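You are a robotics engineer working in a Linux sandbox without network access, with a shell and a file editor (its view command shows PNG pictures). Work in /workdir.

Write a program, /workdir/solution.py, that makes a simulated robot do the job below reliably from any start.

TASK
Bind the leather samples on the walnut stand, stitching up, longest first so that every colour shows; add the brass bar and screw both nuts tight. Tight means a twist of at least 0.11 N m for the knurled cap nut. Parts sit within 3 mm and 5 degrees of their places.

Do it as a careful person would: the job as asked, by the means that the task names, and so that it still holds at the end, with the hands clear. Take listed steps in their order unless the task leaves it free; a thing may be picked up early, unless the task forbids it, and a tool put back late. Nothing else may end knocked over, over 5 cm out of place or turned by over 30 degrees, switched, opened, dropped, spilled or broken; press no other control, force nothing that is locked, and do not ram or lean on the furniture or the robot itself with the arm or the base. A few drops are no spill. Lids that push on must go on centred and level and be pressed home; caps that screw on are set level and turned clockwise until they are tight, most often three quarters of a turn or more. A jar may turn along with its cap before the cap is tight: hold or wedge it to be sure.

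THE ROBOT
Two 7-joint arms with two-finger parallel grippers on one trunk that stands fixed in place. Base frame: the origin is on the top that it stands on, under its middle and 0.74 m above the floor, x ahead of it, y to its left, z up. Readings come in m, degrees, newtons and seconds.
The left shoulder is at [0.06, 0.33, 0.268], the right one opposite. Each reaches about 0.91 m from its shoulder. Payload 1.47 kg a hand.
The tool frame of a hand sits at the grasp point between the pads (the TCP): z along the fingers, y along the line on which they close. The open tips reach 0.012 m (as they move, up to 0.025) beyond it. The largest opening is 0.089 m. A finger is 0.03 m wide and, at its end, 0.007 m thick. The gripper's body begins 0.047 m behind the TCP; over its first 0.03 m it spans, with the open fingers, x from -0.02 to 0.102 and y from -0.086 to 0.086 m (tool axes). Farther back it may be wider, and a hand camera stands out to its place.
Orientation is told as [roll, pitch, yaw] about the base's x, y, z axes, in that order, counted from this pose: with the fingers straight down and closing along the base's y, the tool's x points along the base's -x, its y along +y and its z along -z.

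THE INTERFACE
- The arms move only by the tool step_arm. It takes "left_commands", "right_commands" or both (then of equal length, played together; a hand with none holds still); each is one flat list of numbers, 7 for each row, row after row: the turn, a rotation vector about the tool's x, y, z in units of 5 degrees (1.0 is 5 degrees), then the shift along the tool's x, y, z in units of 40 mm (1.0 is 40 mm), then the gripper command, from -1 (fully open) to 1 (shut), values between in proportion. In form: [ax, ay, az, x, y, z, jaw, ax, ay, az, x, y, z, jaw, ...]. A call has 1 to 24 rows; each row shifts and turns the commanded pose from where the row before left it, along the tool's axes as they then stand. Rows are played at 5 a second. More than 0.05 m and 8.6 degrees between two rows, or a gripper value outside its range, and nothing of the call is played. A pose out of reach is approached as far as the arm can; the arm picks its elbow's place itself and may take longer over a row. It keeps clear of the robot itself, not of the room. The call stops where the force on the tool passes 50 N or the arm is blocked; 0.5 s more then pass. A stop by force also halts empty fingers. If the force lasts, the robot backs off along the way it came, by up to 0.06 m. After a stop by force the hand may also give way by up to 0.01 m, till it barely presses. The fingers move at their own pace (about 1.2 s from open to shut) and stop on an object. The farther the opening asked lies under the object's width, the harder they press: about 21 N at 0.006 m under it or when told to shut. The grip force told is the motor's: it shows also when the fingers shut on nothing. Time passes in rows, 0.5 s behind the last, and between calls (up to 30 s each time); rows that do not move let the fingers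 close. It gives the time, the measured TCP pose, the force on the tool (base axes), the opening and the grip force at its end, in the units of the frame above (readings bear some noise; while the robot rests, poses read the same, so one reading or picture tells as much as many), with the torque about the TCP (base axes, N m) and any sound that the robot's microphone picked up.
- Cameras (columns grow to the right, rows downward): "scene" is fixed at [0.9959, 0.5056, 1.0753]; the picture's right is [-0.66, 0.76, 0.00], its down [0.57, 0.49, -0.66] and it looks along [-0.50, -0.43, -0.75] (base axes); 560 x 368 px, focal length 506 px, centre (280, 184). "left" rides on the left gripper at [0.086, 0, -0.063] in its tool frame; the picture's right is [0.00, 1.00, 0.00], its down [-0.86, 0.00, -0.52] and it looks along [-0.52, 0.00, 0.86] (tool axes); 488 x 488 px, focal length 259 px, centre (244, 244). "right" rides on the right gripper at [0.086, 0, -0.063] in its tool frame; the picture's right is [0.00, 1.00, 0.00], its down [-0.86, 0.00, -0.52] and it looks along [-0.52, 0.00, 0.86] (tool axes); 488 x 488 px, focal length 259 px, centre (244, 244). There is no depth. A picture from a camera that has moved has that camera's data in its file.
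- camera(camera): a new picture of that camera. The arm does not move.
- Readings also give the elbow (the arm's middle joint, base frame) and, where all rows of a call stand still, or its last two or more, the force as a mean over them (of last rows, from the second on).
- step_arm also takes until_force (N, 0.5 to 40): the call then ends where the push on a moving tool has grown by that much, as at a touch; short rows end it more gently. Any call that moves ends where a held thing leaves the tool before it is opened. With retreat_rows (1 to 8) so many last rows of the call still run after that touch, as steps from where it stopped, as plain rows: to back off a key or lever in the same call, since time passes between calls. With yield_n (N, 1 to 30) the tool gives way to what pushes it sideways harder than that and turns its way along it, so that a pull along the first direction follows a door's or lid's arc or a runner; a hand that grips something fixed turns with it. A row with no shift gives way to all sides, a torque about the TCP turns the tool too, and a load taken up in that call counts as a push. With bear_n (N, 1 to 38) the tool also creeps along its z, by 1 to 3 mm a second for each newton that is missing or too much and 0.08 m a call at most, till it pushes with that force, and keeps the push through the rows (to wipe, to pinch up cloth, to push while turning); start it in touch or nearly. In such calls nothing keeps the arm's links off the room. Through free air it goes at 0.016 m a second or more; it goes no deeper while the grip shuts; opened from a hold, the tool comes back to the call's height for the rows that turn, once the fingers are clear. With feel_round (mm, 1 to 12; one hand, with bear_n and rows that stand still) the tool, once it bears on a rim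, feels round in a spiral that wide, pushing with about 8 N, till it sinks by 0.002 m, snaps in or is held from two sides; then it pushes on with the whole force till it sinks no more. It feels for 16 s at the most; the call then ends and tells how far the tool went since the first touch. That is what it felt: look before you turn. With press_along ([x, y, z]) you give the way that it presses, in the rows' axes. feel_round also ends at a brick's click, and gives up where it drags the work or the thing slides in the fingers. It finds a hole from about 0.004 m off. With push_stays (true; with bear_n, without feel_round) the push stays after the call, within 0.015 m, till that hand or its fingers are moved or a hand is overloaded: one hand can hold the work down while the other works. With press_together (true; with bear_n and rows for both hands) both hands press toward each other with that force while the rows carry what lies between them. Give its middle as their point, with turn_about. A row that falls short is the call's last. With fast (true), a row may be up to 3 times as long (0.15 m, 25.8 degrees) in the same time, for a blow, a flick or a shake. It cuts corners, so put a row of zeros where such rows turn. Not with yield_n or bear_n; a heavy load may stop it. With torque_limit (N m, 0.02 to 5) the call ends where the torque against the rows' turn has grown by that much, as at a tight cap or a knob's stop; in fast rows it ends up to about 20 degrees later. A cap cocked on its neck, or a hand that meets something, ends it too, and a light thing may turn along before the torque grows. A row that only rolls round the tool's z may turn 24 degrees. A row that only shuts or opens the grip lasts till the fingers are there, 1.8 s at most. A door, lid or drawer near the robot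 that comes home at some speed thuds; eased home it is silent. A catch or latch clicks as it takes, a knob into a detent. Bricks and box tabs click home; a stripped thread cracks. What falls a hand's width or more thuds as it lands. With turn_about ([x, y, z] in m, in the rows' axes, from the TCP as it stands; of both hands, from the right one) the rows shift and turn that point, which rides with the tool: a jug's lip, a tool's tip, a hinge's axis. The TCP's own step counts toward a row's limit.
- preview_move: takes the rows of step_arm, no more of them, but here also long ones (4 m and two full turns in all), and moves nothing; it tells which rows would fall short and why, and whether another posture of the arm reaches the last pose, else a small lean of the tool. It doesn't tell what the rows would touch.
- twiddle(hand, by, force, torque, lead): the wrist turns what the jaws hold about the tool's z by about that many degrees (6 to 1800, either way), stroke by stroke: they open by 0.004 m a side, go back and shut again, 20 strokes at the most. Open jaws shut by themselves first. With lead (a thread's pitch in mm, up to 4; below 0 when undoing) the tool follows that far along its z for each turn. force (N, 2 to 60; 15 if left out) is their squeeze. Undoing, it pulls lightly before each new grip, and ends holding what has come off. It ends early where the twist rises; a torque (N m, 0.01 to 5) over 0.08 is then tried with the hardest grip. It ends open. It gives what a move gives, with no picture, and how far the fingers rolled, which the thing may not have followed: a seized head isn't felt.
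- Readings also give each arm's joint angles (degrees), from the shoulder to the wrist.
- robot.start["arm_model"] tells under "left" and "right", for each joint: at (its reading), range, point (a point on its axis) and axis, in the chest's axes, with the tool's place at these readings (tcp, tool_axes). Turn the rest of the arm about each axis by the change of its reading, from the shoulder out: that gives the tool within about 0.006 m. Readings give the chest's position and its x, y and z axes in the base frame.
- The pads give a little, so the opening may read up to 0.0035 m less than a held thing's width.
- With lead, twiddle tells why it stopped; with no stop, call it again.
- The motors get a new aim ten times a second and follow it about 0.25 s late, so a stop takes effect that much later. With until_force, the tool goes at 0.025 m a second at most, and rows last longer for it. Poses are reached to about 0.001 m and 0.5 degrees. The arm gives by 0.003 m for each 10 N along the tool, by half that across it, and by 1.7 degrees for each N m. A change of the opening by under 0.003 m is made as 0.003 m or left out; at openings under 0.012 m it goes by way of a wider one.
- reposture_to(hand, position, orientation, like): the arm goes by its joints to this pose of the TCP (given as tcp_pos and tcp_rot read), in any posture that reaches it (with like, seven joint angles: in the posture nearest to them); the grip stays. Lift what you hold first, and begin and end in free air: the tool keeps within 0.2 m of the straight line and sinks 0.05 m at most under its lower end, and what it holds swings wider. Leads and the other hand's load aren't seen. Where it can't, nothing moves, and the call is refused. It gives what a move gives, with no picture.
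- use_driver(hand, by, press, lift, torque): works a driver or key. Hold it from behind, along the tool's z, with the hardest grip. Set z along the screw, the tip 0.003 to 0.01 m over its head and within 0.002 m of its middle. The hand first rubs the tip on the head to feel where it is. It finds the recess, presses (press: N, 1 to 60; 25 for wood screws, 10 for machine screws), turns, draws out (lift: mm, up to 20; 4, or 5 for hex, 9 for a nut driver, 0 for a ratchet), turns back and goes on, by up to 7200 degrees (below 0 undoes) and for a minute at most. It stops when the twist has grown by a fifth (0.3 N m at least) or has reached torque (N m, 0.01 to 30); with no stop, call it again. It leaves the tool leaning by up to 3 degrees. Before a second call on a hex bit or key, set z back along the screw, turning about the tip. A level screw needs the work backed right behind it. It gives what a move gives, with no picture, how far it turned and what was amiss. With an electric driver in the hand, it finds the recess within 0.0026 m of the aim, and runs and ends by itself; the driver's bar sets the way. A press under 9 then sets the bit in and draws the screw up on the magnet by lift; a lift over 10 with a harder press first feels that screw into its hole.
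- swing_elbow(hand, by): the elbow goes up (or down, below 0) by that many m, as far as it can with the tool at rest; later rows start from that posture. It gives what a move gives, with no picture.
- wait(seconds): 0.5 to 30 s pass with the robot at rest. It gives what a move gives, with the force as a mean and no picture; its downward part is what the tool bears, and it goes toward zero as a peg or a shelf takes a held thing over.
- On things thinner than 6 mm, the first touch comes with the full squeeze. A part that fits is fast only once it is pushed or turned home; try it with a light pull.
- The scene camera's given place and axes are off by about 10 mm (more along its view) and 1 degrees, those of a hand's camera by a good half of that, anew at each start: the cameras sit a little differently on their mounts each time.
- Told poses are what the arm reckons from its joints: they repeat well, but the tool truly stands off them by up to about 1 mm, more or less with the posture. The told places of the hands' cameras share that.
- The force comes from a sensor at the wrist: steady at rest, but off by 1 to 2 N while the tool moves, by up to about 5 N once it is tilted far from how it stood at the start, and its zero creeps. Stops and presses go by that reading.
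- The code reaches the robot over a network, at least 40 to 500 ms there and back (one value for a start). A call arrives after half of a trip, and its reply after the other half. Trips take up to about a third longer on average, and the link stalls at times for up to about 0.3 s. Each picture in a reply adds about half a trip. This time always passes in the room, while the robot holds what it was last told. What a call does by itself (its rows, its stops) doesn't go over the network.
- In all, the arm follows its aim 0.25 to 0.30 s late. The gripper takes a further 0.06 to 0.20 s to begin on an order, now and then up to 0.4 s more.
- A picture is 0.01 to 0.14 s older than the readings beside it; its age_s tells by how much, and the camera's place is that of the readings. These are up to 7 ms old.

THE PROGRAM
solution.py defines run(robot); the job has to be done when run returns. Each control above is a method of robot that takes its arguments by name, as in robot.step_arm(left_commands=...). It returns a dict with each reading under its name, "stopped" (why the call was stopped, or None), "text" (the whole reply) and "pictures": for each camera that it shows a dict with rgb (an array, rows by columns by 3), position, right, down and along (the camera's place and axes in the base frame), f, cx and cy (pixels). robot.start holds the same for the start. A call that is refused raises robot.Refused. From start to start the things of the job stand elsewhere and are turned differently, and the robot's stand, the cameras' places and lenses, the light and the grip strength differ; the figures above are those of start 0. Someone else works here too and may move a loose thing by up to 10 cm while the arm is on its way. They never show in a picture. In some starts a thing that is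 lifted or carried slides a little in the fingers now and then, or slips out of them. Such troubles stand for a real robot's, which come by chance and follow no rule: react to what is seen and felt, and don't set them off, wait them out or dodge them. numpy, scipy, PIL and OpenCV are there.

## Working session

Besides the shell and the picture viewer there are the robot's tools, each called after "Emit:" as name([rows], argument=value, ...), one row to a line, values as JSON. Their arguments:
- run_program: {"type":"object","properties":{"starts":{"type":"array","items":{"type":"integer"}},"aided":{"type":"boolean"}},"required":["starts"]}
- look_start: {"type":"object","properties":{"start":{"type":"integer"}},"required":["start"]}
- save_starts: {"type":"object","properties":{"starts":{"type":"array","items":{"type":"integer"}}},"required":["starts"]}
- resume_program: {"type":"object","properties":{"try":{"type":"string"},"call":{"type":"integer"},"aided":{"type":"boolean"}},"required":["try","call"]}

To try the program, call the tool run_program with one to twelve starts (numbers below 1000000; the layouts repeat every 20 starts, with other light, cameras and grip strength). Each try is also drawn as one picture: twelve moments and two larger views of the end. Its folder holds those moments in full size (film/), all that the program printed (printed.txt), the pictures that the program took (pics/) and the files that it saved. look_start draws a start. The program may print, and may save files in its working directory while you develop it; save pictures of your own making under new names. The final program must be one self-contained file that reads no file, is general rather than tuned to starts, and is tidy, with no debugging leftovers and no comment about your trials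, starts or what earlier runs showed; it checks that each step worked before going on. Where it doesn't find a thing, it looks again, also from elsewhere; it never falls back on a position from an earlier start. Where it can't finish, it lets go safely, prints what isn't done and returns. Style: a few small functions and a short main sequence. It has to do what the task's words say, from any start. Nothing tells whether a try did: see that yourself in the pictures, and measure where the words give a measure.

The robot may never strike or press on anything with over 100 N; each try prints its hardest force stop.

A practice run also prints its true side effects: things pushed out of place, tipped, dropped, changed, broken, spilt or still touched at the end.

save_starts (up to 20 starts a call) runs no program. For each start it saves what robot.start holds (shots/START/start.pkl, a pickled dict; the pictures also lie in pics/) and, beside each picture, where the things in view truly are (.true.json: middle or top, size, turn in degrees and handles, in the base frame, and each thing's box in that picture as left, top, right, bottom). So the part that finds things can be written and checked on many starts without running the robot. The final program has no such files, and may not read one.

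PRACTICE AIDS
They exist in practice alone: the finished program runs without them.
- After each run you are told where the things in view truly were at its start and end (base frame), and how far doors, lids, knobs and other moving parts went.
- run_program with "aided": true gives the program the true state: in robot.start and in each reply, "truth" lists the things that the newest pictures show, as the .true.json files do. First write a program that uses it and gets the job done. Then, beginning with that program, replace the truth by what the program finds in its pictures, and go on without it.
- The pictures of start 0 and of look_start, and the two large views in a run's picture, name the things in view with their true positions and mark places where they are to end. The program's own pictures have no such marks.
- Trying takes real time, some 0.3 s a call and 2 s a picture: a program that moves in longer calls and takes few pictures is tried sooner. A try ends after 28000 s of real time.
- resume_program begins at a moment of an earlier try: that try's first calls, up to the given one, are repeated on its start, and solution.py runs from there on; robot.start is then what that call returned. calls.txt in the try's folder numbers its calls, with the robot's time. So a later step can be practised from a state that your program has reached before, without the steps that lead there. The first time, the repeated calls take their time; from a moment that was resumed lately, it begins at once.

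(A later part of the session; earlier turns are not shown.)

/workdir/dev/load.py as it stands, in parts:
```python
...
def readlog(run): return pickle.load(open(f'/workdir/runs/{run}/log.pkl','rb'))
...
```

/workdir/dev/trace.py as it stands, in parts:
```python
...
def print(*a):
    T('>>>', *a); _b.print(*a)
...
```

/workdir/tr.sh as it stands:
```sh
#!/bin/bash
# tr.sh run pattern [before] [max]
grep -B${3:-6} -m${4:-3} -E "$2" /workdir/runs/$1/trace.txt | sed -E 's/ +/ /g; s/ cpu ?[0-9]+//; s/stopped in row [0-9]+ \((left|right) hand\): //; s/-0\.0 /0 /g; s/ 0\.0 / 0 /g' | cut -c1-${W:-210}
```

Emit:
run_program(starts=[0,3,8,9,10,11,12,14,15,16,17,19], aided=true)

```text
start 0: the program ran to its end; ended at 407 s after 256 calls; force stops 0; side effects: none; picture: runs/021_start0/film.png
truly, at the start (base frame, m): walnut sample stand middle [0.293, 0.058, 0.044], turned 94.0 degrees; black leather sample middle [0.254, 0.242, 0.019], turned 91.0 degrees; red leather sample middle [0.253, -0.066, 0.019], turned 86.0 degrees; blue leather sample middle [0.235, -0.229, 0.019], turned 86.0 degrees; brown leather sample middle [0.238, 0.16, 0.019], turned 91.0 degrees; green leather sample middle [0.23, -0.146, 0.019], turned 86.0 degrees; orange leather sample middle [0.394, -0.159, 0.019], turned 86.0 degrees; grey leather sample middle [0.401, 0.162, 0.019], turned 91.0 degrees; yellow leather sample middle [0.397, -0.241, 0.019], turned 86.0 degrees; pink leather sample middle [0.414, -0.078, 0.019], turned 86.0 degrees; cream leather sample middle [0.414, 0.244, 0.019], turned 91.0 degrees; brass binding bar middle [0.095, 0.075, 0.004], turned 69.0 degrees; knurled cap nut middle [0.445, 0.375, 0.009], turned 2.0 degrees; knurled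 cap nut middle [0.389, 0.367, 0.009], turned 173.0 degrees; short divider middle [0.391, -0.328, 0.025], turned -180.0 degrees; short divider middle [0.391, -0.37, 0.025], turned -180.0 degrees
truly, at the end (base frame, m): walnut sample stand middle [0.293, 0.058, 0.044], turned 94.0 degrees; black leather sample middle [0.29, 0.057, 0.022], turned 93.0 degrees; red leather sample middle [0.253, -0.066, 0.019], turned 86.0 degrees; blue leather sample middle [0.235, -0.229, 0.019], turned 86.0 degrees; brown leather sample middle [0.238, 0.16, 0.019], turned 91.0 degrees; green leather sample middle [0.23, -0.146, 0.019], turned 86.0 degrees; orange leather sample middle [0.394, -0.159, 0.019], turned 86.0 degrees; grey leather sample middle [0.401, 0.162, 0.019], turned 91.0 degrees; yellow leather sample middle [0.397, -0.241, 0.019], turned 86.0 degrees; pink leather sample middle [0.414, -0.078, 0.019], turned 86.0 degrees; cream leather sample middle [0.414, 0.244, 0.019], turned 91.0 degrees; brass binding bar middle [0.095, 0.075, 0.004], turned 69.0 degrees; knurled cap nut middle [0.445, 0.375, 0.009], turned 2.0 degrees; knurled cap nut middle [0.389, 0.367, 0.009], turned 173.0 degrees; long divider middle [0.416, -0.62, 0.025], turned 90.0 degrees; letter n type middle [0.287, 0.577, 0.02], turned 90.0 degrees
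Trouble: sample 2 is out of reach.
Trouble: sample 2 is out of reach.
Trouble: sample 2 is out of reach.
Trouble: sample 2 is out of reach.
Trouble: sample 2 is out of reach.
Trouble: sample 2 is out of reach.
Not done: sample 2, sample 3, sample 4, sample 5, sample 6, sample 7, sample 8, sample 9, sample 10, the bar, the first nut, the second nut

start 3: the program ran to its end; ended at 1205 s after 621 calls; force stops 0; side effects: pressed on wally+ with the arm or base; picture: runs/021_start3/film.png
truly, at the start (base frame, m): walnut sample stand middle [0.244, 0.055, 0.044], turned 88.0 degrees; black leather sample middle [0.228, 0.245, 0.019], turned 90.0 degrees; red leather sample middle [0.214, -0.062, 0.019], turned 84.0 degrees; blue leather sample middle [0.193, -0.225, 0.019], turned 84.0 degrees; brown leather sample middle [0.211, 0.163, 0.019], turned 90.0 degrees; green leather sample middle [0.19, -0.142, 0.019], turned 84.0 degrees; orange leather sample middle [0.353, -0.158, 0.019], turned 84.0 degrees; grey leather sample middle [0.375, 0.163, 0.019], turned 90.0 degrees; yellow leather sample middle [0.354, -0.24, 0.019], turned 84.0 degrees; pink leather sample middle [0.375, -0.077, 0.019], turned 84.0 degrees; cream leather sample middle [0.388, 0.245, 0.019], turned 90.0 degrees; brass binding bar middle [0.315, 0.321, 0.012], turned 127.0 degrees; knurled cap nut middle [0.461, 0.348, 0.007], turned -21.0 degrees; knurled cap nut middle [0.095, 0.175, 0.007], turned 69.0 degrees; short divider middle [0.391, -0.328, 0.025], turned -180.0 degrees; short divider middle [0.391, -0.37, 0.025], turned -180.0 degrees
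truly, at the end (base frame, m): walnut sample stand middle [0.238, 0.055, 0.044], turned 89.0 degrees; black leather sample middle [0.236, 0.055, 0.022], turned 90.0 degrees; red leather sample middle [0.229, 0.055, 0.026], turned 89.0 degrees; blue leather sample middle [0.224, 0.056, 0.031], turned 90.0 degrees; brown leather sample middle [0.219, 0.056, 0.036], turned 89.0 degrees; green leather sample middle [0.212, 0.055, 0.041], turned 90.0 degrees; orange leather sample middle [0.207, 0.056, 0.046], turned 90.0 degrees; grey leather sample middle [0.202, 0.056, 0.051], turned 90.0 degrees; yellow leather sample middle [0.196, 0.055, 0.056], turned 90.0 degrees; pink leather sample middle [0.191, 0.056, 0.061], turned 89.0 degrees; cream leather sample middle [0.186, 0.056, 0.066], turned 90.0 degrees; brass binding bar middle [0.174, 0.056, 0.073], turned -90.0 degrees; knurled cap nut middle [0.173, 0.038, 0.084], turned 112.0 degrees; knurled cap nut middle [0.173, 0.074, 0.084], turned -77.0 degrees; long divider middle [0.416, -0.62, 0.025], turned 90.0 degrees; letter n type middle [0.287, 0.577, 0.02], turned 90.0 degrees
Trouble: sample 3 is not to be seen.
The samples are bound and both nuts are tight.

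start 8: the program ran to its end; ended at 1591 s after 866 calls; force stops 0; side effects: none; picture: runs/021_start8/film.png
truly, at the start (base frame, m): walnut sample stand middle [0.288, 0.046, 0.044], turned 87.0 degrees; black leather sample middle [0.243, 0.243, 0.019], turned 86.0 degrees; red leather sample middle [0.226, -0.094, 0.019], turned 89.0 degrees; blue leather sample middle [0.219, -0.258, 0.019], turned 89.0 degrees; brown leather sample middle [0.221, 0.162, 0.019], turned 86.0 degrees; green leather sample middle [0.209, -0.176, 0.019], turned 89.0 degrees; orange leather sample middle [0.373, -0.177, 0.019], turned 89.0 degrees; grey leather sample middle [0.384, 0.152, 0.019], turned 86.0 degrees; yellow leather sample middle [0.381, -0.259, 0.019], turned 89.0 degrees; pink leather sample middle [0.388, -0.095, 0.019], turned 89.0 degrees; cream leather sample middle [0.403, 0.233, 0.019], turned 86.0 degrees; brass binding bar middle [0.09, 0.164, 0.004], turned 49.0 degrees; knurled cap nut middle [0.177, 0.392, 0.007], turned 111.0 degrees; knurled cap nut middle [0.443, 0.34, 0.015], turned -131.0 degrees; short divider middle [0.391, -0.328, 0.025], turned -180.0 degrees; short divider middle [0.391, -0.37, 0.025], turned -180.0 degrees
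truly, at the end (base frame, m): walnut sample stand middle [0.287, 0.046, 0.044], turned 87.0 degrees; black leather sample middle [0.284, 0.045, 0.022], turned 88.0 degrees; red leather sample middle [0.279, 0.046, 0.026], turned 88.0 degrees; blue leather sample middle [0.273, 0.046, 0.031], turned 87.0 degrees; brown leather sample middle [0.267, 0.047, 0.036], turned 87.0 degrees; green leather sample middle [0.263, 0.047, 0.041], turned 87.0 degrees; orange leather sample middle [0.256, 0.047, 0.046], turned 87.0 degrees; grey leather sample middle [0.251, 0.048, 0.051], turned 87.0 degrees; yellow leather sample middle [0.246, 0.048, 0.056], turned 87.0 degrees; pink leather sample middle [0.24, 0.047, 0.061], turned 87.0 degrees; cream leather sample middle [0.235, 0.049, 0.066], turned 89.0 degrees; brass binding bar middle [0.222, 0.049, 0.073], turned 87.0 degrees; knurled cap nut middle [0.223, 0.067, 0.084], turned -165.0 degrees; knurled cap nut middle [0.221, 0.031, 0.084], turned -1.0 degrees; long divider middle [0.416, -0.62, 0.025], turned 90.0 degrees; letter a type middle [0.287, 0.523, 0.02], turned 90.0 degrees
Trouble: sample 3 is not to be seen.
Trouble: sample 10 slipped out of the fingers.
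Trouble: the fingers did not close on the bar.
Trouble: the bar slipped out of the fingers.
Trouble: the first nut slipped out of the fingers.
The samples are bound and both nuts are tight.

start 9: the program ran to its end; ended at 544 s after 374 calls; force stops 0; side effects: none; picture: runs/021_start9/film.png
truly, at the start (base frame, m): walnut sample stand middle [0.312, 0.046, 0.044], turned 91.0 degrees; black leather sample middle [0.228, 0.245, 0.019], turned 90.0 degrees; red leather sample middle [0.177, -0.076, 0.019], turned 92.0 degrees; blue leather sample middle [0.178, -0.24, 0.019], turned 92.0 degrees; brown leather sample middle [0.211, 0.163, 0.019], turned 90.0 degrees; green leather sample middle [0.164, -0.158, 0.019], turned 92.0 degrees; orange leather sample middle [0.328, -0.152, 0.019], turned 92.0 degrees; grey leather sample middle [0.375, 0.163, 0.019], turned 90.0 degrees; yellow leather sample middle [0.34, -0.234, 0.019], turned 92.0 degrees; pink leather sample middle [0.339, -0.07, 0.019], turned 92.0 degrees; cream leather sample middle [0.388, 0.245, 0.019], turned 90.0 degrees; brass binding bar middle [0.174, 0.363, 0.011], turned 168.0 degrees; knurled cap nut middle [0.47, 0.244, 0.007], turned -68.0 degrees; knurled cap nut middle [0.48, 0.2, 0.007], turned -19.0 degrees; short divider middle [0.391, -0.328, 0.025], turned -180.0 degrees; short divider middle [0.391, -0.37, 0.025], turned -180.0 degrees
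truly, at the end (base frame, m): walnut sample stand middle [0.312, 0.046, 0.044], turned 91.0 degrees; black leather sample middle [0.309, 0.046, 0.022], turned 91.0 degrees; red leather sample middle [0.303, 0.046, 0.027], turned 91.0 degrees; blue leather sample middle [0.342, -0.01, 0.015], turned 92.0 degrees; brown leather sample middle [0.212, 0.163, 0.019], turned 90.0 degrees; green leather sample middle [0.164, -0.158, 0.019], turned 92.0 degrees; orange leather sample middle [0.328, -0.152, 0.019], turned 92.0 degrees; grey leather sample middle [0.375, 0.163, 0.019], turned 90.0 degrees; yellow leather sample middle [0.34, -0.234, 0.019], turned 92.0 degrees; pink leather sample middle [0.339, -0.07, 0.019], turned 92.0 degrees; cream leather sample middle [0.389, 0.245, 0.019], turned 90.0 degrees; brass binding bar middle [0.174, 0.363, 0.011], turned 168.0 degrees; knurled cap nut middle [0.47, 0.244, 0.007], turned -68.0 degrees; knurled cap nut middle [0.48, 0.2, 0.007], turned -19.0 degrees; long divider middle [0.416, -0.62, 0.025], turned 90.0 degrees; letter n type middle [0.287, 0.577, 0.02], turned 90.0 degrees
Trouble: sample 3 is not to be seen.
Trouble: sample 3 slipped out of the fingers.
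Trouble: sample 3 is out of reach.
Trouble: sample 3 is out of reach.
Trouble: sample 3 is out of reach.
Trouble: sample 3 is out of reach.
Not done: sample 3, sample 4, sample 5, sample 6, sample 7, sample 8, sample 9, sample 10, the bar, the first nut, the second nut

start 10: the program ran to its end; ended at 1212 s after 627 calls; force stops 0; side effects: none; picture: runs/021_start10/film.png
truly, at the start (base frame, m): walnut sample stand middle [0.302, 0.06, 0.044], turned 89.0 degrees; black leather sample middle [0.252, 0.242, 0.019], turned 91.0 degrees; red leather sample middle [0.217, -0.08, 0.019], turned 90.0 degrees; blue leather sample middle [0.211, -0.244, 0.019], turned 90.0 degrees; brown leather sample middle [0.237, 0.16, 0.019], turned 91.0 degrees; green leather sample middle [0.2, -0.162, 0.019], turned 90.0 degrees; orange leather sample middle [0.365, -0.162, 0.019], turned 90.0 degrees; grey leather sample middle [0.401, 0.163, 0.019], turned 91.0 degrees; yellow leather sample middle [0.374, -0.244, 0.019], turned 90.0 degrees; pink leather sample middle [0.379, -0.081, 0.019], turned 90.0 degrees; cream leather sample middle [0.413, 0.245, 0.019], turned 91.0 degrees; brass binding bar middle [0.176, 0.319, 0.012], turned 152.0 degrees; knurled cap nut middle [0.092, 0.057, 0.007], turned -71.0 degrees; knurled cap nut middle [0.436, 0.375, 0.009], turned 179.0 degrees; short divider middle [0.391, -0.328, 0.025], turned -180.0 degrees; short divider middle [0.391, -0.37, 0.025], turned -180.0 degrees
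truly, at the end (base frame, m): walnut sample stand middle [0.301, 0.061, 0.044], turned 88.0 degrees; black leather sample middle [0.297, 0.061, 0.022], turned 88.0 degrees; red leather sample middle [0.292, 0.061, 0.026], turned 88.0 degrees; blue leather sample middle [0.287, 0.061, 0.031], turned 88.0 degrees; brown leather sample middle [0.281, 0.061, 0.036], turned 89.0 degrees; green leather sample middle [0.276, 0.062, 0.041], turned 88.0 degrees; orange leather sample middle [0.27, 0.062, 0.046], turned 88.0 degrees; grey leather sample middle [0.265, 0.062, 0.051], turned 88.0 degrees; yellow leather sample middle [0.26, 0.062, 0.056], turned 89.0 degrees; pink leather sample middle [0.253, 0.062, 0.061], turned 88.0 degrees; cream leather sample middle [0.249, 0.062, 0.066], turned 88.0 degrees; brass binding bar middle [0.236, 0.063, 0.073], turned -92.0 degrees; knurled cap nut middle [0.236, 0.081, 0.084], turned -134.0 degrees; knurled cap nut middle [0.235, 0.045, 0.084], turned -13.0 degrees; long divider middle [0.416, -0.62, 0.025], turned 90.0 degrees; letter n type middle [0.287, 0.577, 0.02], turned 90.0 degrees
Trouble: sample 3 is not to be seen.
The samples are bound and both nuts are tight.

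start 11: the program ran to its end; ended at 1128 s after 716 calls; force stops 0; side effects: pressed on wally+ with the arm or base; picture: runs/021_start11/film.png
truly, at the start (base frame, m): walnut sample stand middle [0.231, 0.046, 0.044], turned 87.0 degrees; black leather sample middle [0.228, 0.245, 0.019], turned 90.0 degrees; red leather sample middle [0.229, -0.074, 0.019], turned 94.0 degrees; blue leather sample middle [0.236, -0.238, 0.019], turned 94.0 degrees; brown leather sample middle [0.211, 0.163, 0.019], turned 90.0 degrees; green leather sample middle [0.219, -0.157, 0.019], turned 94.0 degrees; orange leather sample middle [0.383, -0.145, 0.019], turned 94.0 degrees; grey leather sample middle [0.375, 0.163, 0.019], turned 90.0 degrees; yellow leather sample middle [0.398, -0.226, 0.019], turned 94.0 degrees; pink leather sample middle [0.39, -0.062, 0.019], turned 94.0 degrees; cream leather sample middle [0.388, 0.245, 0.019], turned 90.0 degrees; brass binding bar middle [0.177, 0.347, 0.012], turned -178.0 degrees; knurled cap nut middle [0.019, 0.188, 0.007], turned 101.0 degrees; knurled cap nut middle [0.419, 0.324, 0.015], turned 160.0 degrees; short divider middle [0.391, -0.328, 0.025], turned -180.0 degrees; short divider middle [0.391, -0.37, 0.025], turned -180.0 degrees
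truly, at the end (base frame, m): walnut sample stand middle [0.224, 0.044, 0.044], turned 86.0 degrees; black leather sample middle [0.221, 0.045, 0.021], turned 86.0 degrees; red leather sample middle [0.215, 0.046, 0.026], turned 85.0 degrees; blue leather sample middle [0.209, 0.046, 0.031], turned 85.0 degrees; brown leather sample middle [0.205, 0.046, 0.036], turned 86.0 degrees; green leather sample middle [0.198, 0.047, 0.041], turned 86.0 degrees; orange leather sample middle [0.193, 0.048, 0.046], turned 86.0 degrees; grey leather sample middle [0.188, 0.048, 0.051], turned 86.0 degrees; yellow leather sample middle [0.182, 0.047, 0.056], turned 85.0 degrees; pink leather sample middle [0.177, 0.047, 0.061], turned 85.0 degrees; cream leather sample middle [0.172, 0.049, 0.066], turned 85.0 degrees; brass binding bar middle [0.159, 0.05, 0.072], turned 85.0 degrees; knurled cap nut middle [0.157, 0.032, 0.088], turned -92.0 degrees; knurled cap nut middle [0.342, 0.33, 0.015], turned 164.0 degrees; long divider middle [0.416, -0.62, 0.025], turned 90.0 degrees; letter a type middle [0.287, 0.523, 0.02], turned 90.0 degrees
Trouble: sample 1 is not to be seen.
Trouble: the first nut does not get tight.
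Trouble: the first nut does not get tight.
Trouble: the right arm did not get through.
Trouble: the first nut does not get tight.
Trouble: the right arm did not get through.
Trouble: the right arm did not get through.
Not done: the first nut, the second nut

start 12: the program ran to its end; ended at 985 s after 512 calls; force stops 0; side effects: none; picture: runs/021_start12/film.png
truly, at the start (base frame, m): walnut sample stand middle [0.314, 0.044, 0.044], turned 90.0 degrees; black leather sample middle [0.228, 0.245, 0.019], turned 90.0 degrees; red leather sample middle [0.248, -0.075, 0.019], turned 85.0 degrees; blue leather sample middle [0.23, -0.238, 0.019], turned 85.0 degrees; brown leather sample middle [0.212, 0.163, 0.019], turned 90.0 degrees; green leather sample middle [0.225, -0.156, 0.019], turned 85.0 degrees; orange leather sample middle [0.389, -0.169, 0.019], turned 85.0 degrees; grey leather sample middle [0.375, 0.163, 0.019], turned 90.0 degrees; yellow leather sample middle [0.392, -0.251, 0.019], turned 85.0 degrees; pink leather sample middle [0.409, -0.088, 0.019], turned 85.0 degrees; cream leather sample middle [0.389, 0.245, 0.019], turned 90.0 degrees; brass binding bar middle [0.25, 0.385, 0.008], turned 92.0 degrees; knurled cap nut middle [0.165, 0.028, 0.007], turned -68.0 degrees; knurled cap nut middle [0.442, 0.051, 0.007], turned 50.0 degrees; short divider middle [0.391, -0.328, 0.025], turned -180.0 degrees; red dauber middle [0.281, -0.33, 0.058], turned 90.0 degrees
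truly, at the end (base frame, m): walnut sample stand middle [0.313, 0.044, 0.044], turned 91.0 degrees; black leather sample middle [0.31, 0.044, 0.022], turned 90.0 degrees; red leather sample middle [0.304, 0.045, 0.026], turned 91.0 degrees; blue leather sample middle [0.299, 0.044, 0.031], turned 90.0 degrees; brown leather sample middle [0.294, 0.044, 0.036], turned 90.0 degrees; green leather sample middle [0.288, 0.044, 0.041], turned 91.0 degrees; orange leather sample middle [0.282, 0.044, 0.046], turned 91.0 degrees; grey leather sample middle [0.277, 0.044, 0.051], turned 91.0 degrees; yellow leather sample middle [0.271, 0.044, 0.056], turned 91.0 degrees; pink leather sample middle [0.267, 0.043, 0.061], turned 90.0 degrees; cream leather sample middle [0.261, 0.044, 0.066], turned 91.0 degrees; brass binding bar middle [0.248, 0.043, 0.073], turned 90.0 degrees; knurled cap nut middle [0.248, 0.062, 0.084], turned 45.0 degrees; knurled cap nut middle [0.248, 0.026, 0.084], turned -3.0 degrees; long divider middle [0.416, -0.62, 0.025], turned 90.0 degrees; long divider stand middle [0.416, -0.62, 0.009], turned 90.0 degrees
The samples are bound and both nuts are tight.

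start 14: the program ran to its end; ended at 1358 s after 776 calls; force stops 0; side effects: none; picture: runs/021_start14/film.png
truly, at the start (base frame, m): walnut sample stand middle [0.36, 0.049, 0.044], turned -91.0 degrees; black leather sample middle [0.228, 0.245, 0.019], turned 90.0 degrees; red leather sample middle [0.248, -0.074, 0.019], turned 88.0 degrees; blue leather sample middle [0.236, -0.238, 0.019], turned 88.0 degrees; brown leather sample middle [0.211, 0.163, 0.019], turned 90.0 degrees; green leather sample middle [0.228, -0.155, 0.019], turned 88.0 degrees; orange leather sample middle [0.392, -0.161, 0.019], turned 88.0 degrees; grey leather sample middle [0.375, 0.163, 0.019], turned 90.0 degrees; yellow leather sample middle [0.399, -0.244, 0.019], turned 88.0 degrees; pink leather sample middle [0.409, -0.08, 0.019], turned 88.0 degrees; cream leather sample middle [0.388, 0.245, 0.019], turned 90.0 degrees; knurled cap nut middle [0.47, 0.245, 0.007], turned -143.0 degrees; knurled cap nut middle [0.017, 0.256, 0.007], turned 98.0 degrees; short divider middle [0.391, -0.328, 0.025], turned -180.0 degrees; short divider middle [0.391, -0.37, 0.025], turned -180.0 degrees; red dauber middle [0.281, -0.33, 0.058], turned 90.0 degrees
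truly, at the end (base frame, m): walnut sample stand middle [0.36, 0.048, 0.044], turned -92.0 degrees; black leather sample middle [0.362, 0.049, 0.022], turned -92.0 degrees; red leather sample middle [0.368, 0.048, 0.026], turned -91.0 degrees; blue leather sample middle [0.374, 0.048, 0.031], turned -91.0 degrees; brown leather sample middle [0.38, 0.048, 0.036], turned -91.0 degrees; green leather sample middle [0.385, 0.047, 0.041], turned -92.0 degrees; orange leather sample middle [0.391, 0.047, 0.046], turned -91.0 degrees; grey leather sample middle [0.395, 0.047, 0.051], turned -91.0 degrees; yellow leather sample middle [0.402, 0.047, 0.056], turned -91.0 degrees; pink leather sample middle [0.406, 0.047, 0.061], turned -91.0 degrees; cream leather sample middle [0.412, 0.047, 0.066], turned -92.0 degrees; brass binding bar middle [0.424, 0.047, 0.073], turned 89.0 degrees; knurled cap nut middle [0.425, 0.065, 0.084], turned -39.0 degrees; knurled cap nut middle [0.017, 0.256, 0.007], turned 98.0 degrees; long divider middle [0.416, -0.62, 0.025], turned 90.0 degrees; letter a type middle [0.287, 0.523, 0.02], turned 90.0 degrees
Trouble: sample 2 slipped out of the fingers.
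Trouble: the second nut is not to be seen.
Trouble: the second nut is out of reach.
Trouble: the second nut is out of reach.
Trouble: the second nut is out of reach.
Trouble: the second nut is out of reach.
Trouble: the second nut is out of reach.
Not done: the second nut

start 15: the program ran to its end; ended at 1459 s after 679 calls; force stops 0; side effects: none; picture: runs/021_start15/film.png
truly, at the start (base frame, m): walnut sample stand middle [0.263, 0.053, 0.044], turned 92.0 degrees; black leather sample middle [0.23, 0.24, 0.019], turned 93.0 degrees; red leather sample middle [0.15, -0.062, 0.019], turned 93.0 degrees; blue leather sample middle [0.153, -0.226, 0.019], turned 93.0 degrees; brown leather sample middle [0.217, 0.157, 0.019], turned 93.0 degrees; green leather sample middle [0.138, -0.145, 0.019], turned 93.0 degrees; orange leather sample middle [0.302, -0.136, 0.019], turned 93.0 degrees; grey leather sample middle [0.381, 0.165, 0.019], turned 93.0 degrees; yellow leather sample middle [0.316, -0.218, 0.019], turned 93.0 degrees; pink leather sample middle [0.312, -0.054, 0.019], turned 93.0 degrees; cream leather sample middle [0.39, 0.248, 0.019], turned 93.0 degrees; brass binding bar middle [0.458, 0.215, 0.011], turned -115.0 degrees; knurled cap nut middle [0.382, 0.317, 0.015], turned -114.0 degrees; knurled cap nut middle [0.446, 0.332, 0.015], turned 10.0 degrees; short divider middle [0.391, -0.328, 0.025], turned -180.0 degrees; red dauber middle [0.281, -0.33, 0.058], turned 90.0 degrees
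truly, at the end (base frame, m): walnut sample stand middle [0.263, 0.054, 0.044], turned 91.0 degrees; black leather sample middle [0.26, 0.054, 0.022], turned 91.0 degrees; red leather sample middle [0.253, 0.054, 0.026], turned 91.0 degrees; blue leather sample middle [0.249, 0.054, 0.031], turned 91.0 degrees; brown leather sample middle [0.243, 0.053, 0.036], turned 91.0 degrees; green leather sample middle [0.237, 0.053, 0.041], turned 91.0 degrees; orange leather sample middle [0.232, 0.053, 0.046], turned 91.0 degrees; grey leather sample middle [0.227, 0.053, 0.051], turned 91.0 degrees; yellow leather sample middle [0.221, 0.052, 0.056], turned 91.0 degrees; pink leather sample middle [0.216, 0.052, 0.061], turned 91.0 degrees; cream leather sample middle [0.21, 0.052, 0.066], turned 91.0 degrees; brass binding bar middle [0.197, 0.052, 0.073], turned -89.0 degrees; knurled cap nut middle [0.197, 0.07, 0.084], turned -177.0 degrees; knurled cap nut middle [0.198, 0.034, 0.084], turned -46.0 degrees; long divider middle [0.416, -0.62, 0.025], turned 90.0 degrees; letter a type middle [0.287, 0.523, 0.02], turned 90.0 degrees
Trouble: not all samples are to be seen.
Trouble: sample 3 is not to be seen.
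Trouble: the bar is not to be seen.
The samples are bound and both nuts are tight.

start 16: the program ran to its end; ended at 1105 s after 539 calls; force stops 0; side effects: none; picture: runs/021_start16/film.png
truly, at the start (base frame, m): walnut sample stand middle [0.284, 0.05, 0.044], turned 87.0 degrees; black leather sample middle [0.252, 0.24, 0.019], turned 91.0 degrees; red leather sample middle [0.25, -0.078, 0.019], turned 90.0 degrees; blue leather sample middle [0.245, -0.242, 0.019], turned 90.0 degrees; brown leather sample middle [0.237, 0.158, 0.019], turned 91.0 degrees; green leather sample middle [0.234, -0.16, 0.019], turned 90.0 degrees; orange leather sample middle [0.398, -0.159, 0.019], turned 90.0 degrees; grey leather sample middle [0.401, 0.162, 0.019], turned 91.0 degrees; yellow leather sample middle [0.408, -0.241, 0.019], turned 90.0 degrees; pink leather sample middle [0.411, -0.077, 0.019], turned 90.0 degrees; cream leather sample middle [0.412, 0.244, 0.019], turned 91.0 degrees; brass binding bar middle [0.103, 0.097, 0.004], turned 170.0 degrees; knurled cap nut middle [0.101, 0.035, 0.007], turned -100.0 degrees; knurled cap nut middle [0.423, 0.013, 0.007], turned 174.0 degrees; red dauber middle [0.281, -0.33, 0.058], turned 90.0 degrees; short divider middle [0.391, -0.328, 0.025], turned -180.0 degrees
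truly, at the end (base frame, m): walnut sample stand middle [0.282, 0.048, 0.044], turned 87.0 degrees; black leather sample middle [0.279, 0.048, 0.022], turned 88.0 degrees; red leather sample middle [0.273, 0.049, 0.026], turned 87.0 degrees; blue leather sample middle [0.267, 0.049, 0.031], turned 88.0 degrees; brown leather sample middle [0.262, 0.049, 0.036], turned 88.0 degrees; green leather sample middle [0.257, 0.049, 0.041], turned 88.0 degrees; orange leather sample middle [0.251, 0.05, 0.046], turned 87.0 degrees; grey leather sample middle [0.246, 0.05, 0.051], turned 87.0 degrees; yellow leather sample middle [0.24, 0.05, 0.056], turned 87.0 degrees; pink leather sample middle [0.235, 0.051, 0.061], turned 87.0 degrees; cream leather sample middle [0.23, 0.051, 0.066], turned 88.0 degrees; knurled cap nut middle [0.216, 0.033, 0.084], turned 112.0 degrees; long divider middle [0.416, -0.62, 0.025], turned 90.0 degrees; letter n type middle [0.287, 0.577, 0.02], turned 90.0 degrees; letter a type middle [0.287, 0.523, 0.02], turned 90.0 degrees; long divider stand middle [0.416, -0.62, 0.009], turned 90.0 degrees
The samples are bound and both nuts are tight.

start 17: the program ran to its end; ended at 1220 s after 537 calls; force stops 0; side effects: none; picture: runs/021_start17/film.png
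truly, at the start (base frame, m): walnut sample stand middle [0.272, 0.057, 0.044], turned -93.0 degrees; black leather sample middle [0.231, 0.244, 0.019], turned 89.0 degrees; red leather sample middle [0.233, -0.066, 0.019], turned 87.0 degrees; blue leather sample middle [0.22, -0.229, 0.019], turned 87.0 degrees; brown leather sample middle [0.213, 0.162, 0.019], turned 89.0 degrees; green leather sample middle [0.213, -0.147, 0.019], turned 87.0 degrees; orange leather sample middle [0.377, -0.155, 0.019], turned 87.0 degrees; grey leather sample middle [0.377, 0.16, 0.019], turned 89.0 degrees; yellow leather sample middle [0.382, -0.237, 0.019], turned 87.0 degrees; pink leather sample middle [0.394, -0.073, 0.019], turned 87.0 degrees; cream leather sample middle [0.391, 0.242, 0.019], turned 89.0 degrees; brass binding bar middle [0.371, 0.375, 0.009], turned -151.0 degrees; knurled cap nut middle [0.215, 0.317, 0.015], turned -1.0 degrees; knurled cap nut middle [0.408, 0.009, 0.007], turned 6.0 degrees; short divider middle [0.391, -0.328, 0.025], turned -180.0 degrees; red dauber middle [0.281, -0.33, 0.058], turned 90.0 degrees
truly, at the end (base frame, m): walnut sample stand middle [0.272, 0.057, 0.044], turned -93.0 degrees; black leather sample middle [0.275, 0.056, 0.022], turned -93.0 degrees; red leather sample middle [0.281, 0.056, 0.026], turned -93.0 degrees; blue leather sample middle [0.287, 0.056, 0.031], turned -94.0 degrees; brown leather sample middle [0.292, 0.056, 0.036], turned -94.0 degrees; green leather sample middle [0.297, 0.054, 0.041], turned -94.0 degrees; orange leather sample middle [0.303, 0.055, 0.046], turned -94.0 degrees; grey leather sample middle [0.308, 0.054, 0.051], turned -93.0 degrees; yellow leather sample middle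 [0.314, 0.053, 0.056], turned -93.0 degrees; pink leather sample middle [0.319, 0.053, 0.061], turned -93.0 degrees; cream leather sample middle [0.325, 0.053, 0.066], turned -94.0 degrees; brass binding bar middle [0.336, 0.053, 0.073], turned 87.0 degrees; knurled cap nut middle [0.336, 0.035, 0.084], turned -83.0 degrees; knurled cap nut middle [0.338, 0.071, 0.084], turned 72.0 degrees; long divider middle [0.416, -0.62, 0.025], turned 90.0 degrees; letter n type middle [0.287, 0.577, 0.02], turned 90.0 degrees
The samples are bound and both nuts are tight.

start 19: the program ran to its end; ended at 1203 s after 695 calls; force stops 0; side effects: none; picture: runs/021_start19/film.png
truly, at the start (base frame, m): walnut sample stand middle [0.305, 0.055, 0.044], turned 86.0 degrees; black leather sample middle [0.228, 0.245, 0.019], turned 90.0 degrees; red leather sample middle [0.219, -0.072, 0.019], turned 95.0 degrees; blue leather sample middle [0.229, -0.236, 0.019], turned 95.0 degrees; brown leather sample middle [0.211, 0.163, 0.019], turned 90.0 degrees; green leather sample middle [0.21, -0.155, 0.019], turned 95.0 degrees; orange leather sample middle [0.374, -0.14, 0.019], turned 95.0 degrees; grey leather sample middle [0.375, 0.163, 0.019], turned 90.0 degrees; yellow leather sample middle [0.39, -0.221, 0.019], turned 95.0 degrees; pink leather sample middle [0.38, -0.058, 0.019], turned 95.0 degrees; cream leather sample middle [0.388, 0.245, 0.019], turned 90.0 degrees; brass binding bar middle [0.456, 0.331, 0.011], turned -179.0 degrees; knurled cap nut middle [0.054, 0.087, 0.007], turned -67.0 degrees; knurled cap nut middle [0.461, 0.253, 0.011], turned -104.0 degrees; short divider middle [0.391, -0.328, 0.025], turned -180.0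 degrees; short divider middle [0.391, -0.37, 0.025], turned -180.0 degrees
truly, at the end (base frame, m): walnut sample stand middle [0.305, 0.055, 0.044], turned 86.0 degrees; black leather sample middle [0.302, 0.055, 0.022], turned 86.0 degrees; red leather sample middle [0.296, 0.056, 0.026], turned 86.0 degrees; blue leather sample middle [0.291, 0.056, 0.031], turned 86.0 degrees; brown leather sample middle [0.285, 0.056, 0.036], turned 86.0 degrees; green leather sample middle [0.28, 0.056, 0.041], turned 86.0 degrees; orange leather sample middle [0.274, 0.057, 0.046], turned 86.0 degrees; grey leather sample middle [0.269, 0.058, 0.051], turned 86.0 degrees; yellow leather sample middle [0.263, 0.058, 0.056], turned 86.0 degrees; pink leather sample middle [0.257, 0.058, 0.061], turned 87.0 degrees; cream leather sample middle [0.253, 0.059, 0.066], turned 86.0 degrees; brass binding bar middle [0.239, 0.059, 0.073], turned 86.0 degrees; knurled cap nut middle [0.241, 0.078, 0.084], turned -73.0 degrees; knurled cap nut middle [0.239, 0.042, 0.084], turned 149.0 degrees; long divider middle [0.416, -0.62, 0.025], turned 90.0 degrees; letter n type middle [0.287, 0.577, 0.02], turned 90.0 degrees
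Trouble: the bar slipped out of the fingers.
Trouble: the first nut does not come to lie well.
The samples are bound and both nuts are tight.
```

```bash
cd /workdir; W=200 ./tr.sh 021_start0 "out of reach" 8 1; echo; W=200 ./tr.sh 021_start3 "not to be seen" 8 1; echo; W=200 ./tr.sh 021_start11 "not to be seen" 14 1
```

```text
[ 135.8 #82] choose 2 -> right 0.00 [436.2 66.0 115.6 | -180.0 0 -176.7]
[ 140.2 #86] picture 15 right [436.7 66.4 115.3 | 179.9 0.1 -176.7]
[ 140.2 #86] refit -> ([226.5 54.1 21.9 | 0 0 3.3], 0.879)
[ 140.2 #86] shows_in_place -> True sample 1
[ 140.2 #86] bind . sample 2 @[177.1 -229.0 5.4 | -8.8 -7.0 -1.8]
[ 140.2 #86] locate -> None sample 2 @[177.1 -229.0 5.4 | -8.8 -7.0 -1.8]
[ 140.2 #86] choose 0 -> right NONE
[ 140.2 #86] choose 0 -> right NONE
[ 140.2 #86] >>> Trouble: sample 2 is out of reach.

[ 186.8 #118] choose 104 -> left 0.33 [198.6 -224.3 35.1 | -180.0 -15.0 174.7]
[ 194.1 #123] picture 19 left [197.2 -224.5 66.3 | -179.8 -15.3 174.6]
[ 194.1 #123] refit -> ([142.7 -219.6 21.6 | 0 0.2 -5.6], 0.619)
[ 194.1 #123] stitching -> 58.589
[ 198.7 #126] pick_up -> True sample 3
[ 198.7 #126] put_down .
[ 198.7 #127] choose 38 -> left 1.91 [219.3 -62.3 34.5 | 179.8 -15.2 174.3]
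[ 205.2 #131] stopped left the force on the tool changed by as much [220.3 -62.4 35.0 | 179.6 -15.2 174.3] goal [219.3 -62.3 28.5 | 179.8 -15.2 174.3] twist 0.0
[ 206.4 #132] >>> Trouble: sample 3 is not to be seen.

[ 85.8 #60] spot box [177.5 346.3 14.0 | 0 0 1.6][28.34 12.52 9. ]
[ 85.8 #60] spot box [18.7 189.5 6.0 | 0 0 4.9][11.23 7.18 9. ]
[ 85.8 #60] survey -> None
[ 85.8 #60] bind . sample 1 @[166.2 245.5 21.0 | 0 0 -0.0]
[ 85.8 #60] locate -> None sample 1 @[166.2 245.5 21.0 | 0 0 -0.0]
[ 85.8 #60] choose 6 -> right NONE
[ 85.8 #61] choose 92 -> right 0.33 [225.6 245.4 35.1 | 180.0 -15.0 180.0]
[ 109.8 #66] picture 13 right [226.4 246.1 65.4 | 179.8 -15.1 179.9]
[ 109.8 #66] refit -> ([166.8 245.1 21.1 | 0 0.3 -0.2], 0.667)
[ 109.8 #66] stitching -> 40.396
[ 115.0 #69] pick_up -> True sample 1
[ 115.0 #69] put_down .
[ 115.0 #70] choose 12 -> right 2.58 [225.6 245.5 36.8 | -179.8 -15.0 179.7]
[ 120.2 #74] stopped right the force on the tool changed by as muc [225.1 246.1 37.9 | -179.8 -15.2 179.4] goal [225.6 245.5 30.8 | -179.8 -15.0 179.7] twist -0.02
[ 121.5 #75] >>> Trouble: sample 1 is not to be seen.
```

```bash
cd /workdir; cat > /tmp/wall.py <<'E'
import sys; sys.path.insert(0,'/workdir')
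from dev.load import *
for s in sys.argv[2:]:
    log=[x for x in readlog(f'{sys.argv[1]}_start{s}') if x[0]!='note']
    rows=[(i,n,r['left_elbow'],r['left_tcp_pos'],r['left_joint angles'],r['right_elbow']) for i,(n,kw,r) in enumerate(log) if 'left_elbow' in r and n!='preview_move']
    print(s,'max elbow y',max(rows,key=lambda x:x[2][1])[:5]); print('   max tcp y',max(rows,key=lambda x:x[3][1])[:4],' min elbow x',min(rows,key=lambda x:x[2][0])[:3], min(rows,key=lambda x:x[5][0])[::5])
    for i,(n,kw,r) in enumerate(log):
        if n in('step_arm','reposture_to') and r['stopped'] and 'until_force' not in kw and 'bear_n' not in kw and 'torque_limit' not in kw: print('   ',i,n,r['stopped'][:90],r['left_elbow'],r['right_elbow'],r['left_tcp_pos'],r['right_tcp_pos'])
E
python /tmp/wall.py 021 3 11 8 10 12 15 19 | cut -c1-230
```

```text
3 max elbow y (528, 'step_arm', [0.03, 0.391, 0.5581], [0.1789, 0.0394, 0.1356], [65.7, -23.4, 2.6, 156.2, 0.2, 46.7, -146.8])
   max tcp y (137, 'step_arm', [0.0401, 0.314, 0.5651], [0.3666, 0.5879, 0.3171])  min elbow x (42, 'step_arm', [-0.1039, 0.3438, 0.5162]) (606, [-0.1222, -0.204, 0.4668])
11 max elbow y (465, 'step_arm', [0.1369, 0.431, 0.5371], [0.1954, 0.0475, 0.1319], [-70.1, 31.3, 133.8, 154.7, -28.4, 52.0, -96.0])
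   max tcp y (44, 'step_arm', [0.0331, 0.317, 0.5642], [0.3647, 0.5875, 0.3199])  min elbow x (42, 'step_arm', [-0.1039, 0.347, 0.516]) (572, [-0.1211, -0.2469, 0.4899])
    575 step_arm stopped in row 1 (right hand): the arm was blocked (upper arm on something outside); the c [0.038, 0.3148, 0.5638] [-0.1201, -0.2469, 0.4901] [0.3663, 0.5873, 0.3177] [0.1631, 0.0299, 0.1117]
    641 step_arm stopped in row 2 (right hand): the arm was blocked (upper arm on something outside); the c [0.0368, 0.3151, 0.5641] [-0.12, -0.2529, 0.4919] [0.3661, 0.5869, 0.3183] [0.1649, 0.0313, 0.1268]
    707 step_arm stopped in row 2 (right hand): the arm was blocked (upper arm on something outside); the c [0.0369, 0.3159, 0.5649] [-0.121, -0.247, 0.4901] [0.3667, 0.5869, 0.3179] [0.1625, 0.031, 0.1191]
    710 step_arm stopped in row 1 (right hand): the arm was blocked (upper arm on something outside); the c [0.0369, 0.3159, 0.5649] [-0.1101, -0.2591, 0.502] [0.3667, 0.587, 0.3179] [0.167, 0.0301, 0.1354]
8 max elbow y (0, 'start', [0.0271, 0.396, 0.5561], [0.3645, 0.1422, 0.3691], [52.6, -23.9, -16.1, 116.0, -6.3, 87.1, -141.9])
   max tcp y (758, 'step_arm', [0.0061, 0.3599, 0.559], [0.3662, 0.5886, 0.3181])  min elbow x (42, 'step_arm', [-0.0602, 0.3199, 0.54]) (632, [-0.043, -0.531, 0.462])
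    515 step_arm stopped in row 1 (right hand): the held thing left the tool; the commanded pose is now the [0.0359, 0.316, 0.564] [0.2, -0.222, 0.5068] [0.366, 0.5872, 0.3177] [0.0975, 0.1587, 0.0572]
    660 step_arm stopped in row 7 (left hand): the held thing left the tool; the commanded pose is now the  [0.109, 0.318, 0.561] [0.037, -0.3141, 0.5642] [0.4264, 0.2436, 0.0681] [0.3662, -0.5868, 0.3183]
10 max elbow y (625, 'step_arm', [0.0061, 0.4261, 0.5448], [0.4233, 0.3632, 0.2466], [42.5, -28.5, -40.7, 133.8, -20.0, 69.9, -127.0])
   max tcp y (137, 'step_arm', [0.0401, 0.3101, 0.564], [0.3642, 0.5878, 0.3183])  min elbow x (43, 'step_arm', [-0.0579, 0.3179, 0.541]) (1, [0.0371, -0.3149, 0.5641])
12 max elbow y (18, 'step_arm', [0.191, 0.3331, 0.5351], [0.4808, 0.2005, 0.1894], [-11.7, 16.7, 26.7, 103.2, 3.3, 84.6, -155.6])
   max tcp y (2, 'reposture_to', [0.037, 0.3151, 0.5641], [0.3661, 0.5878, 0.3178])  min elbow x (42, 'step_arm', [-0.034, 0.311, 0.55]) (511, [0.012, -0.348, 0.5609])
15 max elbow y (678, 'step_arm', [-0.0331, 0.4391, 0.5291], [0.366, 0.5881, 0.3186], [32.0, -33.3, -55.4, 116.6, -27.1, 84.4, -115.7])
   max tcp y (204, 'step_arm', [0.0528, 0.301, 0.564], [0.3666, 0.5882, 0.3176])  min elbow x (42, 'step_arm', [-0.086, 0.3331, 0.5269]) (329, [0.0011, -0.298, 0.5579])
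19 max elbow y (694, 'step_arm', [-0.034, 0.4431, 0.5271], [0.3668, 0.5872, 0.3179], [33.0, -34.1, -56.0, 116.6, -27.7, 84.6, -114.7])
   max tcp y (693, 'step_arm', [-0.0369, 0.4428, 0.526], [0.3632, 0.5878, 0.318])  min elbow x (42, 'step_arm', [-0.0571, 0.3162, 0.542]) (0, [0.027, -0.4581, 0.5351])
    371 step_arm stopped in row 4 (left hand): the held thing left the tool; the commanded pose is now the  [0.1619, 0.328, 0.5479] [0.0359, -0.3171, 0.5641] [0.4475, 0.2747, 0.0652] [0.3668, -0.5866, 0.3182]
```

```bash
cd /workdir; cat > /tmp/el.py <<'E'
import sys; sys.path.insert(0,'/workdir')
from dev.load import *
run,side,a,b=sys.argv[1],sys.argv[2],int(sys.argv[3]),int(sys.argv[4])
log=[x for x in readlog(run) if x[0]!='note']; last=None
for i,(n,kw,r) in list(enumerate(log))[a:b]:
    if side+'_elbow' in r and n not in('preview_move','camera','wait'):
        e=np.array(r[side+'_elbow'])
        if last is None or abs(e-last).max()>0.008 or n=='twiddle':
            print(i,n[:7],np.round(e*1e3).astype(int),np.round(np.array(r[side+'_tcp_pos'])*1e3).astype(int),np.round(r[side+'_tcp_rot']).astype(int),np.round(r[side+'_joint angles']).astype(int)); last=e
E
python /tmp/el.py 021_start11 left 24 46; echo; python /tmp/el.py 021_start11 right 480 576; echo;  python /tmp/el.py 021_start3 right 560 621
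```

```text
25 step_ar [270 237 457] [470 -80 190] [ 0 25 10] [  17   42   33   70   -1   88 -124]
26 step_ar [222 235 499] [ 339 -140  191] [ 0 25 10] [  20   31   38   90    4   75 -115]
30 step_ar [-34 325 551] [238  48 145] [ 0  0 -3] [  18  -25   39  151   21   51 -142]
35 step_ar [-60 346 540] [196  48 140] [ 0  0 -3] [  24  -31   41  155   25   52 -138]
39 step_ar [-100  348  518] [167  50 139] [ 0  0 38] [  21  -39   49  156   34   57 -100]
43 step_ar [-10 296 555] [409 272 242] [ 0  0 61] [ -13  -24   20  137    9   67 -118]
44 step_ar [ 33 317 564] [365 588 320] [ 0  0 80] [ -34  -16   -5  118   -1   78 -139]

481 step_ar [  38 -315  565] [ 367 -587  318] [  0   0 -80] [ -38  -15   -2  118    0   78 -140]
497 step_ar [  77 -309  564] [ 467 -187  208] [  0   0 -29] [  -7   -6   25  127    3   59 -134]
498 step_ar [ 127 -252  547] [151 124 122] [ 0  0 22] [  24   13   56  127  -14   47 -112]
499 step_ar [ 147 -213  528] [ 72 138  74] [ 0  0 30] [  37   22   53  127  -26   43 -102]
505 step_ar [ 247 -194  455] [134 128 122] [ 0 40 30] [  25   45   56   97   -6   83 -127]
511 step_ar [ 287 -208  416] [ 33 186  65] [  0  60 -15] [  18   55   60  121   23   37 -117]
516 step_ar [ 296 -196  392] [ 32 186  27] [  0  60 -14] [  20   60   57  119   22   35 -120]
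519 step_ar [ 291 -207  411] [ 32 185  59] [  0  60 -15] [  18   56   60  121   22   36 -118]
520 step_ar [ 255 -431  469] [332 -87  62] [  0  60 -40] [ -39   41   55  130   19   61 -135]
521 step_ar [ 264 -432  459] [332 -87  45] [  0  60 -40] [ -37   43   53  129   18   60 -135]
526 step_ar [ 124 -307  558] [354 -96  51] [  0   0 -30] [ -22    5   60  148   -9   29 -105]
532 step_ar [  51 -278  561] [ 306 -109   48] [   0    0 -120] [-18  -9  64 157  17  29 -30]
537 step_ar [  22 -275  558] [ 306 -109   68] [   0    0 -120] [-14 -15  59 156  23  34 -35]
538 step_ar [  73 -287  562] [323 -79  68] [  0   0 -90] [-15  -5  60 150   7  33 -52]
542 step_ar [ 125 -302  557] [323 -79  39] [  0   0 -90] [-16   5  58 151 -10  26 -39]
545 step_ar [  68 -282  562] [323 -79  68] [  0   0 -90] [-20  -6  65 150  10  32 -54]
546 step_ar [  40 -253  555] [323 -79  68] [  0   0 180] [-35 -13  81 150  24  35  26]
547 step_ar [  69 -245  553] [323 -79  39] [   0    0 -180] [-60 -11 107 150  22  28  28]
549 step_ar [  52 -263  558] [323 -78  66] [   0    0 -180] [-33 -10  79 150  19  33  30]
550 step_ar [  11 -300  560] [206  23 132] [  0   0 -16] [  15  -14   53  143   15   46 -108]
564 twiddle [-120 -250  491] [164  31 113] [  0   0 128] [ -9 -42  80 142  50  60  88]
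566 twiddle [-119 -250  492] [165  30 112] [  0   0 127] [ -9 -42  80 142  50  60  89]
568 twiddle [-120 -249  491] [165  30 112] [  1  -1 120] [ -9 -42  79 142  52  60  94]
570 twiddle [-120 -248  490] [165  30 112] [  1  -2 114] [ -9 -43  79 142  53  61  99]
572 twiddle [-121 -247  490] [163  31 112] [  2  -2 109] [-10 -43  79 142  54  61 104]
574 twiddle [-120 -247  490] [163  30 112] [  3  -3 104] [-10 -43  79 143  55  62 108]

560 step_ar [ 187 -425  520] [309 -88  37] [  0  15 -66] [-56  30  83 156 -37  24 -54]
563 step_ar [ 177 -437  520] [309 -88  52] [  0  15 -66] [-62  31  90 156 -36  28 -54]
564 step_ar [ 156 -390  543] [ 324 -113   49] [  0   0 -60] [-60  21  94 153 -39  35 -52]
570 step_ar [ 240 -424  486] [337 -65  52] [ 0  0 30] [ -42   41   84  142  -58   50 -126]
576 step_ar [ 221 -457  484] [306 -83  69] [ 0  0 45] [ -53   44   95  149  -58   54 -138]
580 step_ar [ 235 -440  482] [306 -82  38] [ 0  0 45] [ -47   42   86  149  -63   49 -135]
583 step_ar [ 221 -456  485] [306 -82  69] [ 0  0 45] [ -53   43   95  149  -58   53 -138]
584 step_ar [ 123 -355  558] [307 -82  68] [   0    0 -114] [-68  13 111 152 -22  34  -5]
585 step_ar [ 104 -336  562] [307 -82  68] [  0   0 135] [-82   8 126 153 -12  33  99]
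586 step_ar [  96 -287  560] [307 -82  38] [  0   0 135] [-78  -1 123 154   2  26  88]
588 step_ar [ 101 -331  563] [306 -82  66] [  0   0 135] [-85   7 128 153 -11  32  98]
589 step_ar [  93 -298  562] [242  37 118] [  0   0 -58] [-58   3 122 139  -4  43 -56]
590 step_ar [  80 -283  561] [210  74 138] [ 0  0 -2] [ -48    1  117  133   -1   47 -108]
594 step_ar [  72 -277  561] [179  79 124] [ 0  0 -2] [ -45   -1  119  135    1   44 -105]
597 step_ar [  65 -269  559] [180  80 117] [ 0  0 -2] [ -45   -3  118  135    4   43 -107]
604 twiddle [-117 -205  472] [178  75 111] [ 0  0 69] [-21 -46  88 133  54  63 145]
606 twiddle [-122 -204  467] [177  75 111] [ 1  0 62] [-21 -48  88 133  56  64 151]
608 twiddle [-122 -204  467] [175  75 110] [ 2  0 61] [-21 -48  88 133  57  65 151]
610 twiddle [  34 -262  557] [174  76 108] [  -1    0 -127] [-24  -9  97 137  15  42  10]
613 step_ar [   8 -251  550] [177  77 108] [  -1   -1 -152] [-23 -15  96 136  23  44  29]
617 step_ar [   4 -265  553] [178  77 135] [  -1    0 -152] [-12 -15  84 135  22  48  30]
618 step_ar [  51 -290  563] [ 459 -227  223] [  -1    0 -115] [-26 -13  38 128  10  63 -59]
619 step_ar [  40 -311  564] [ 368 -586  320] [  0   0 -80] [ -42  -16    2  118    0   78 -140]
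```

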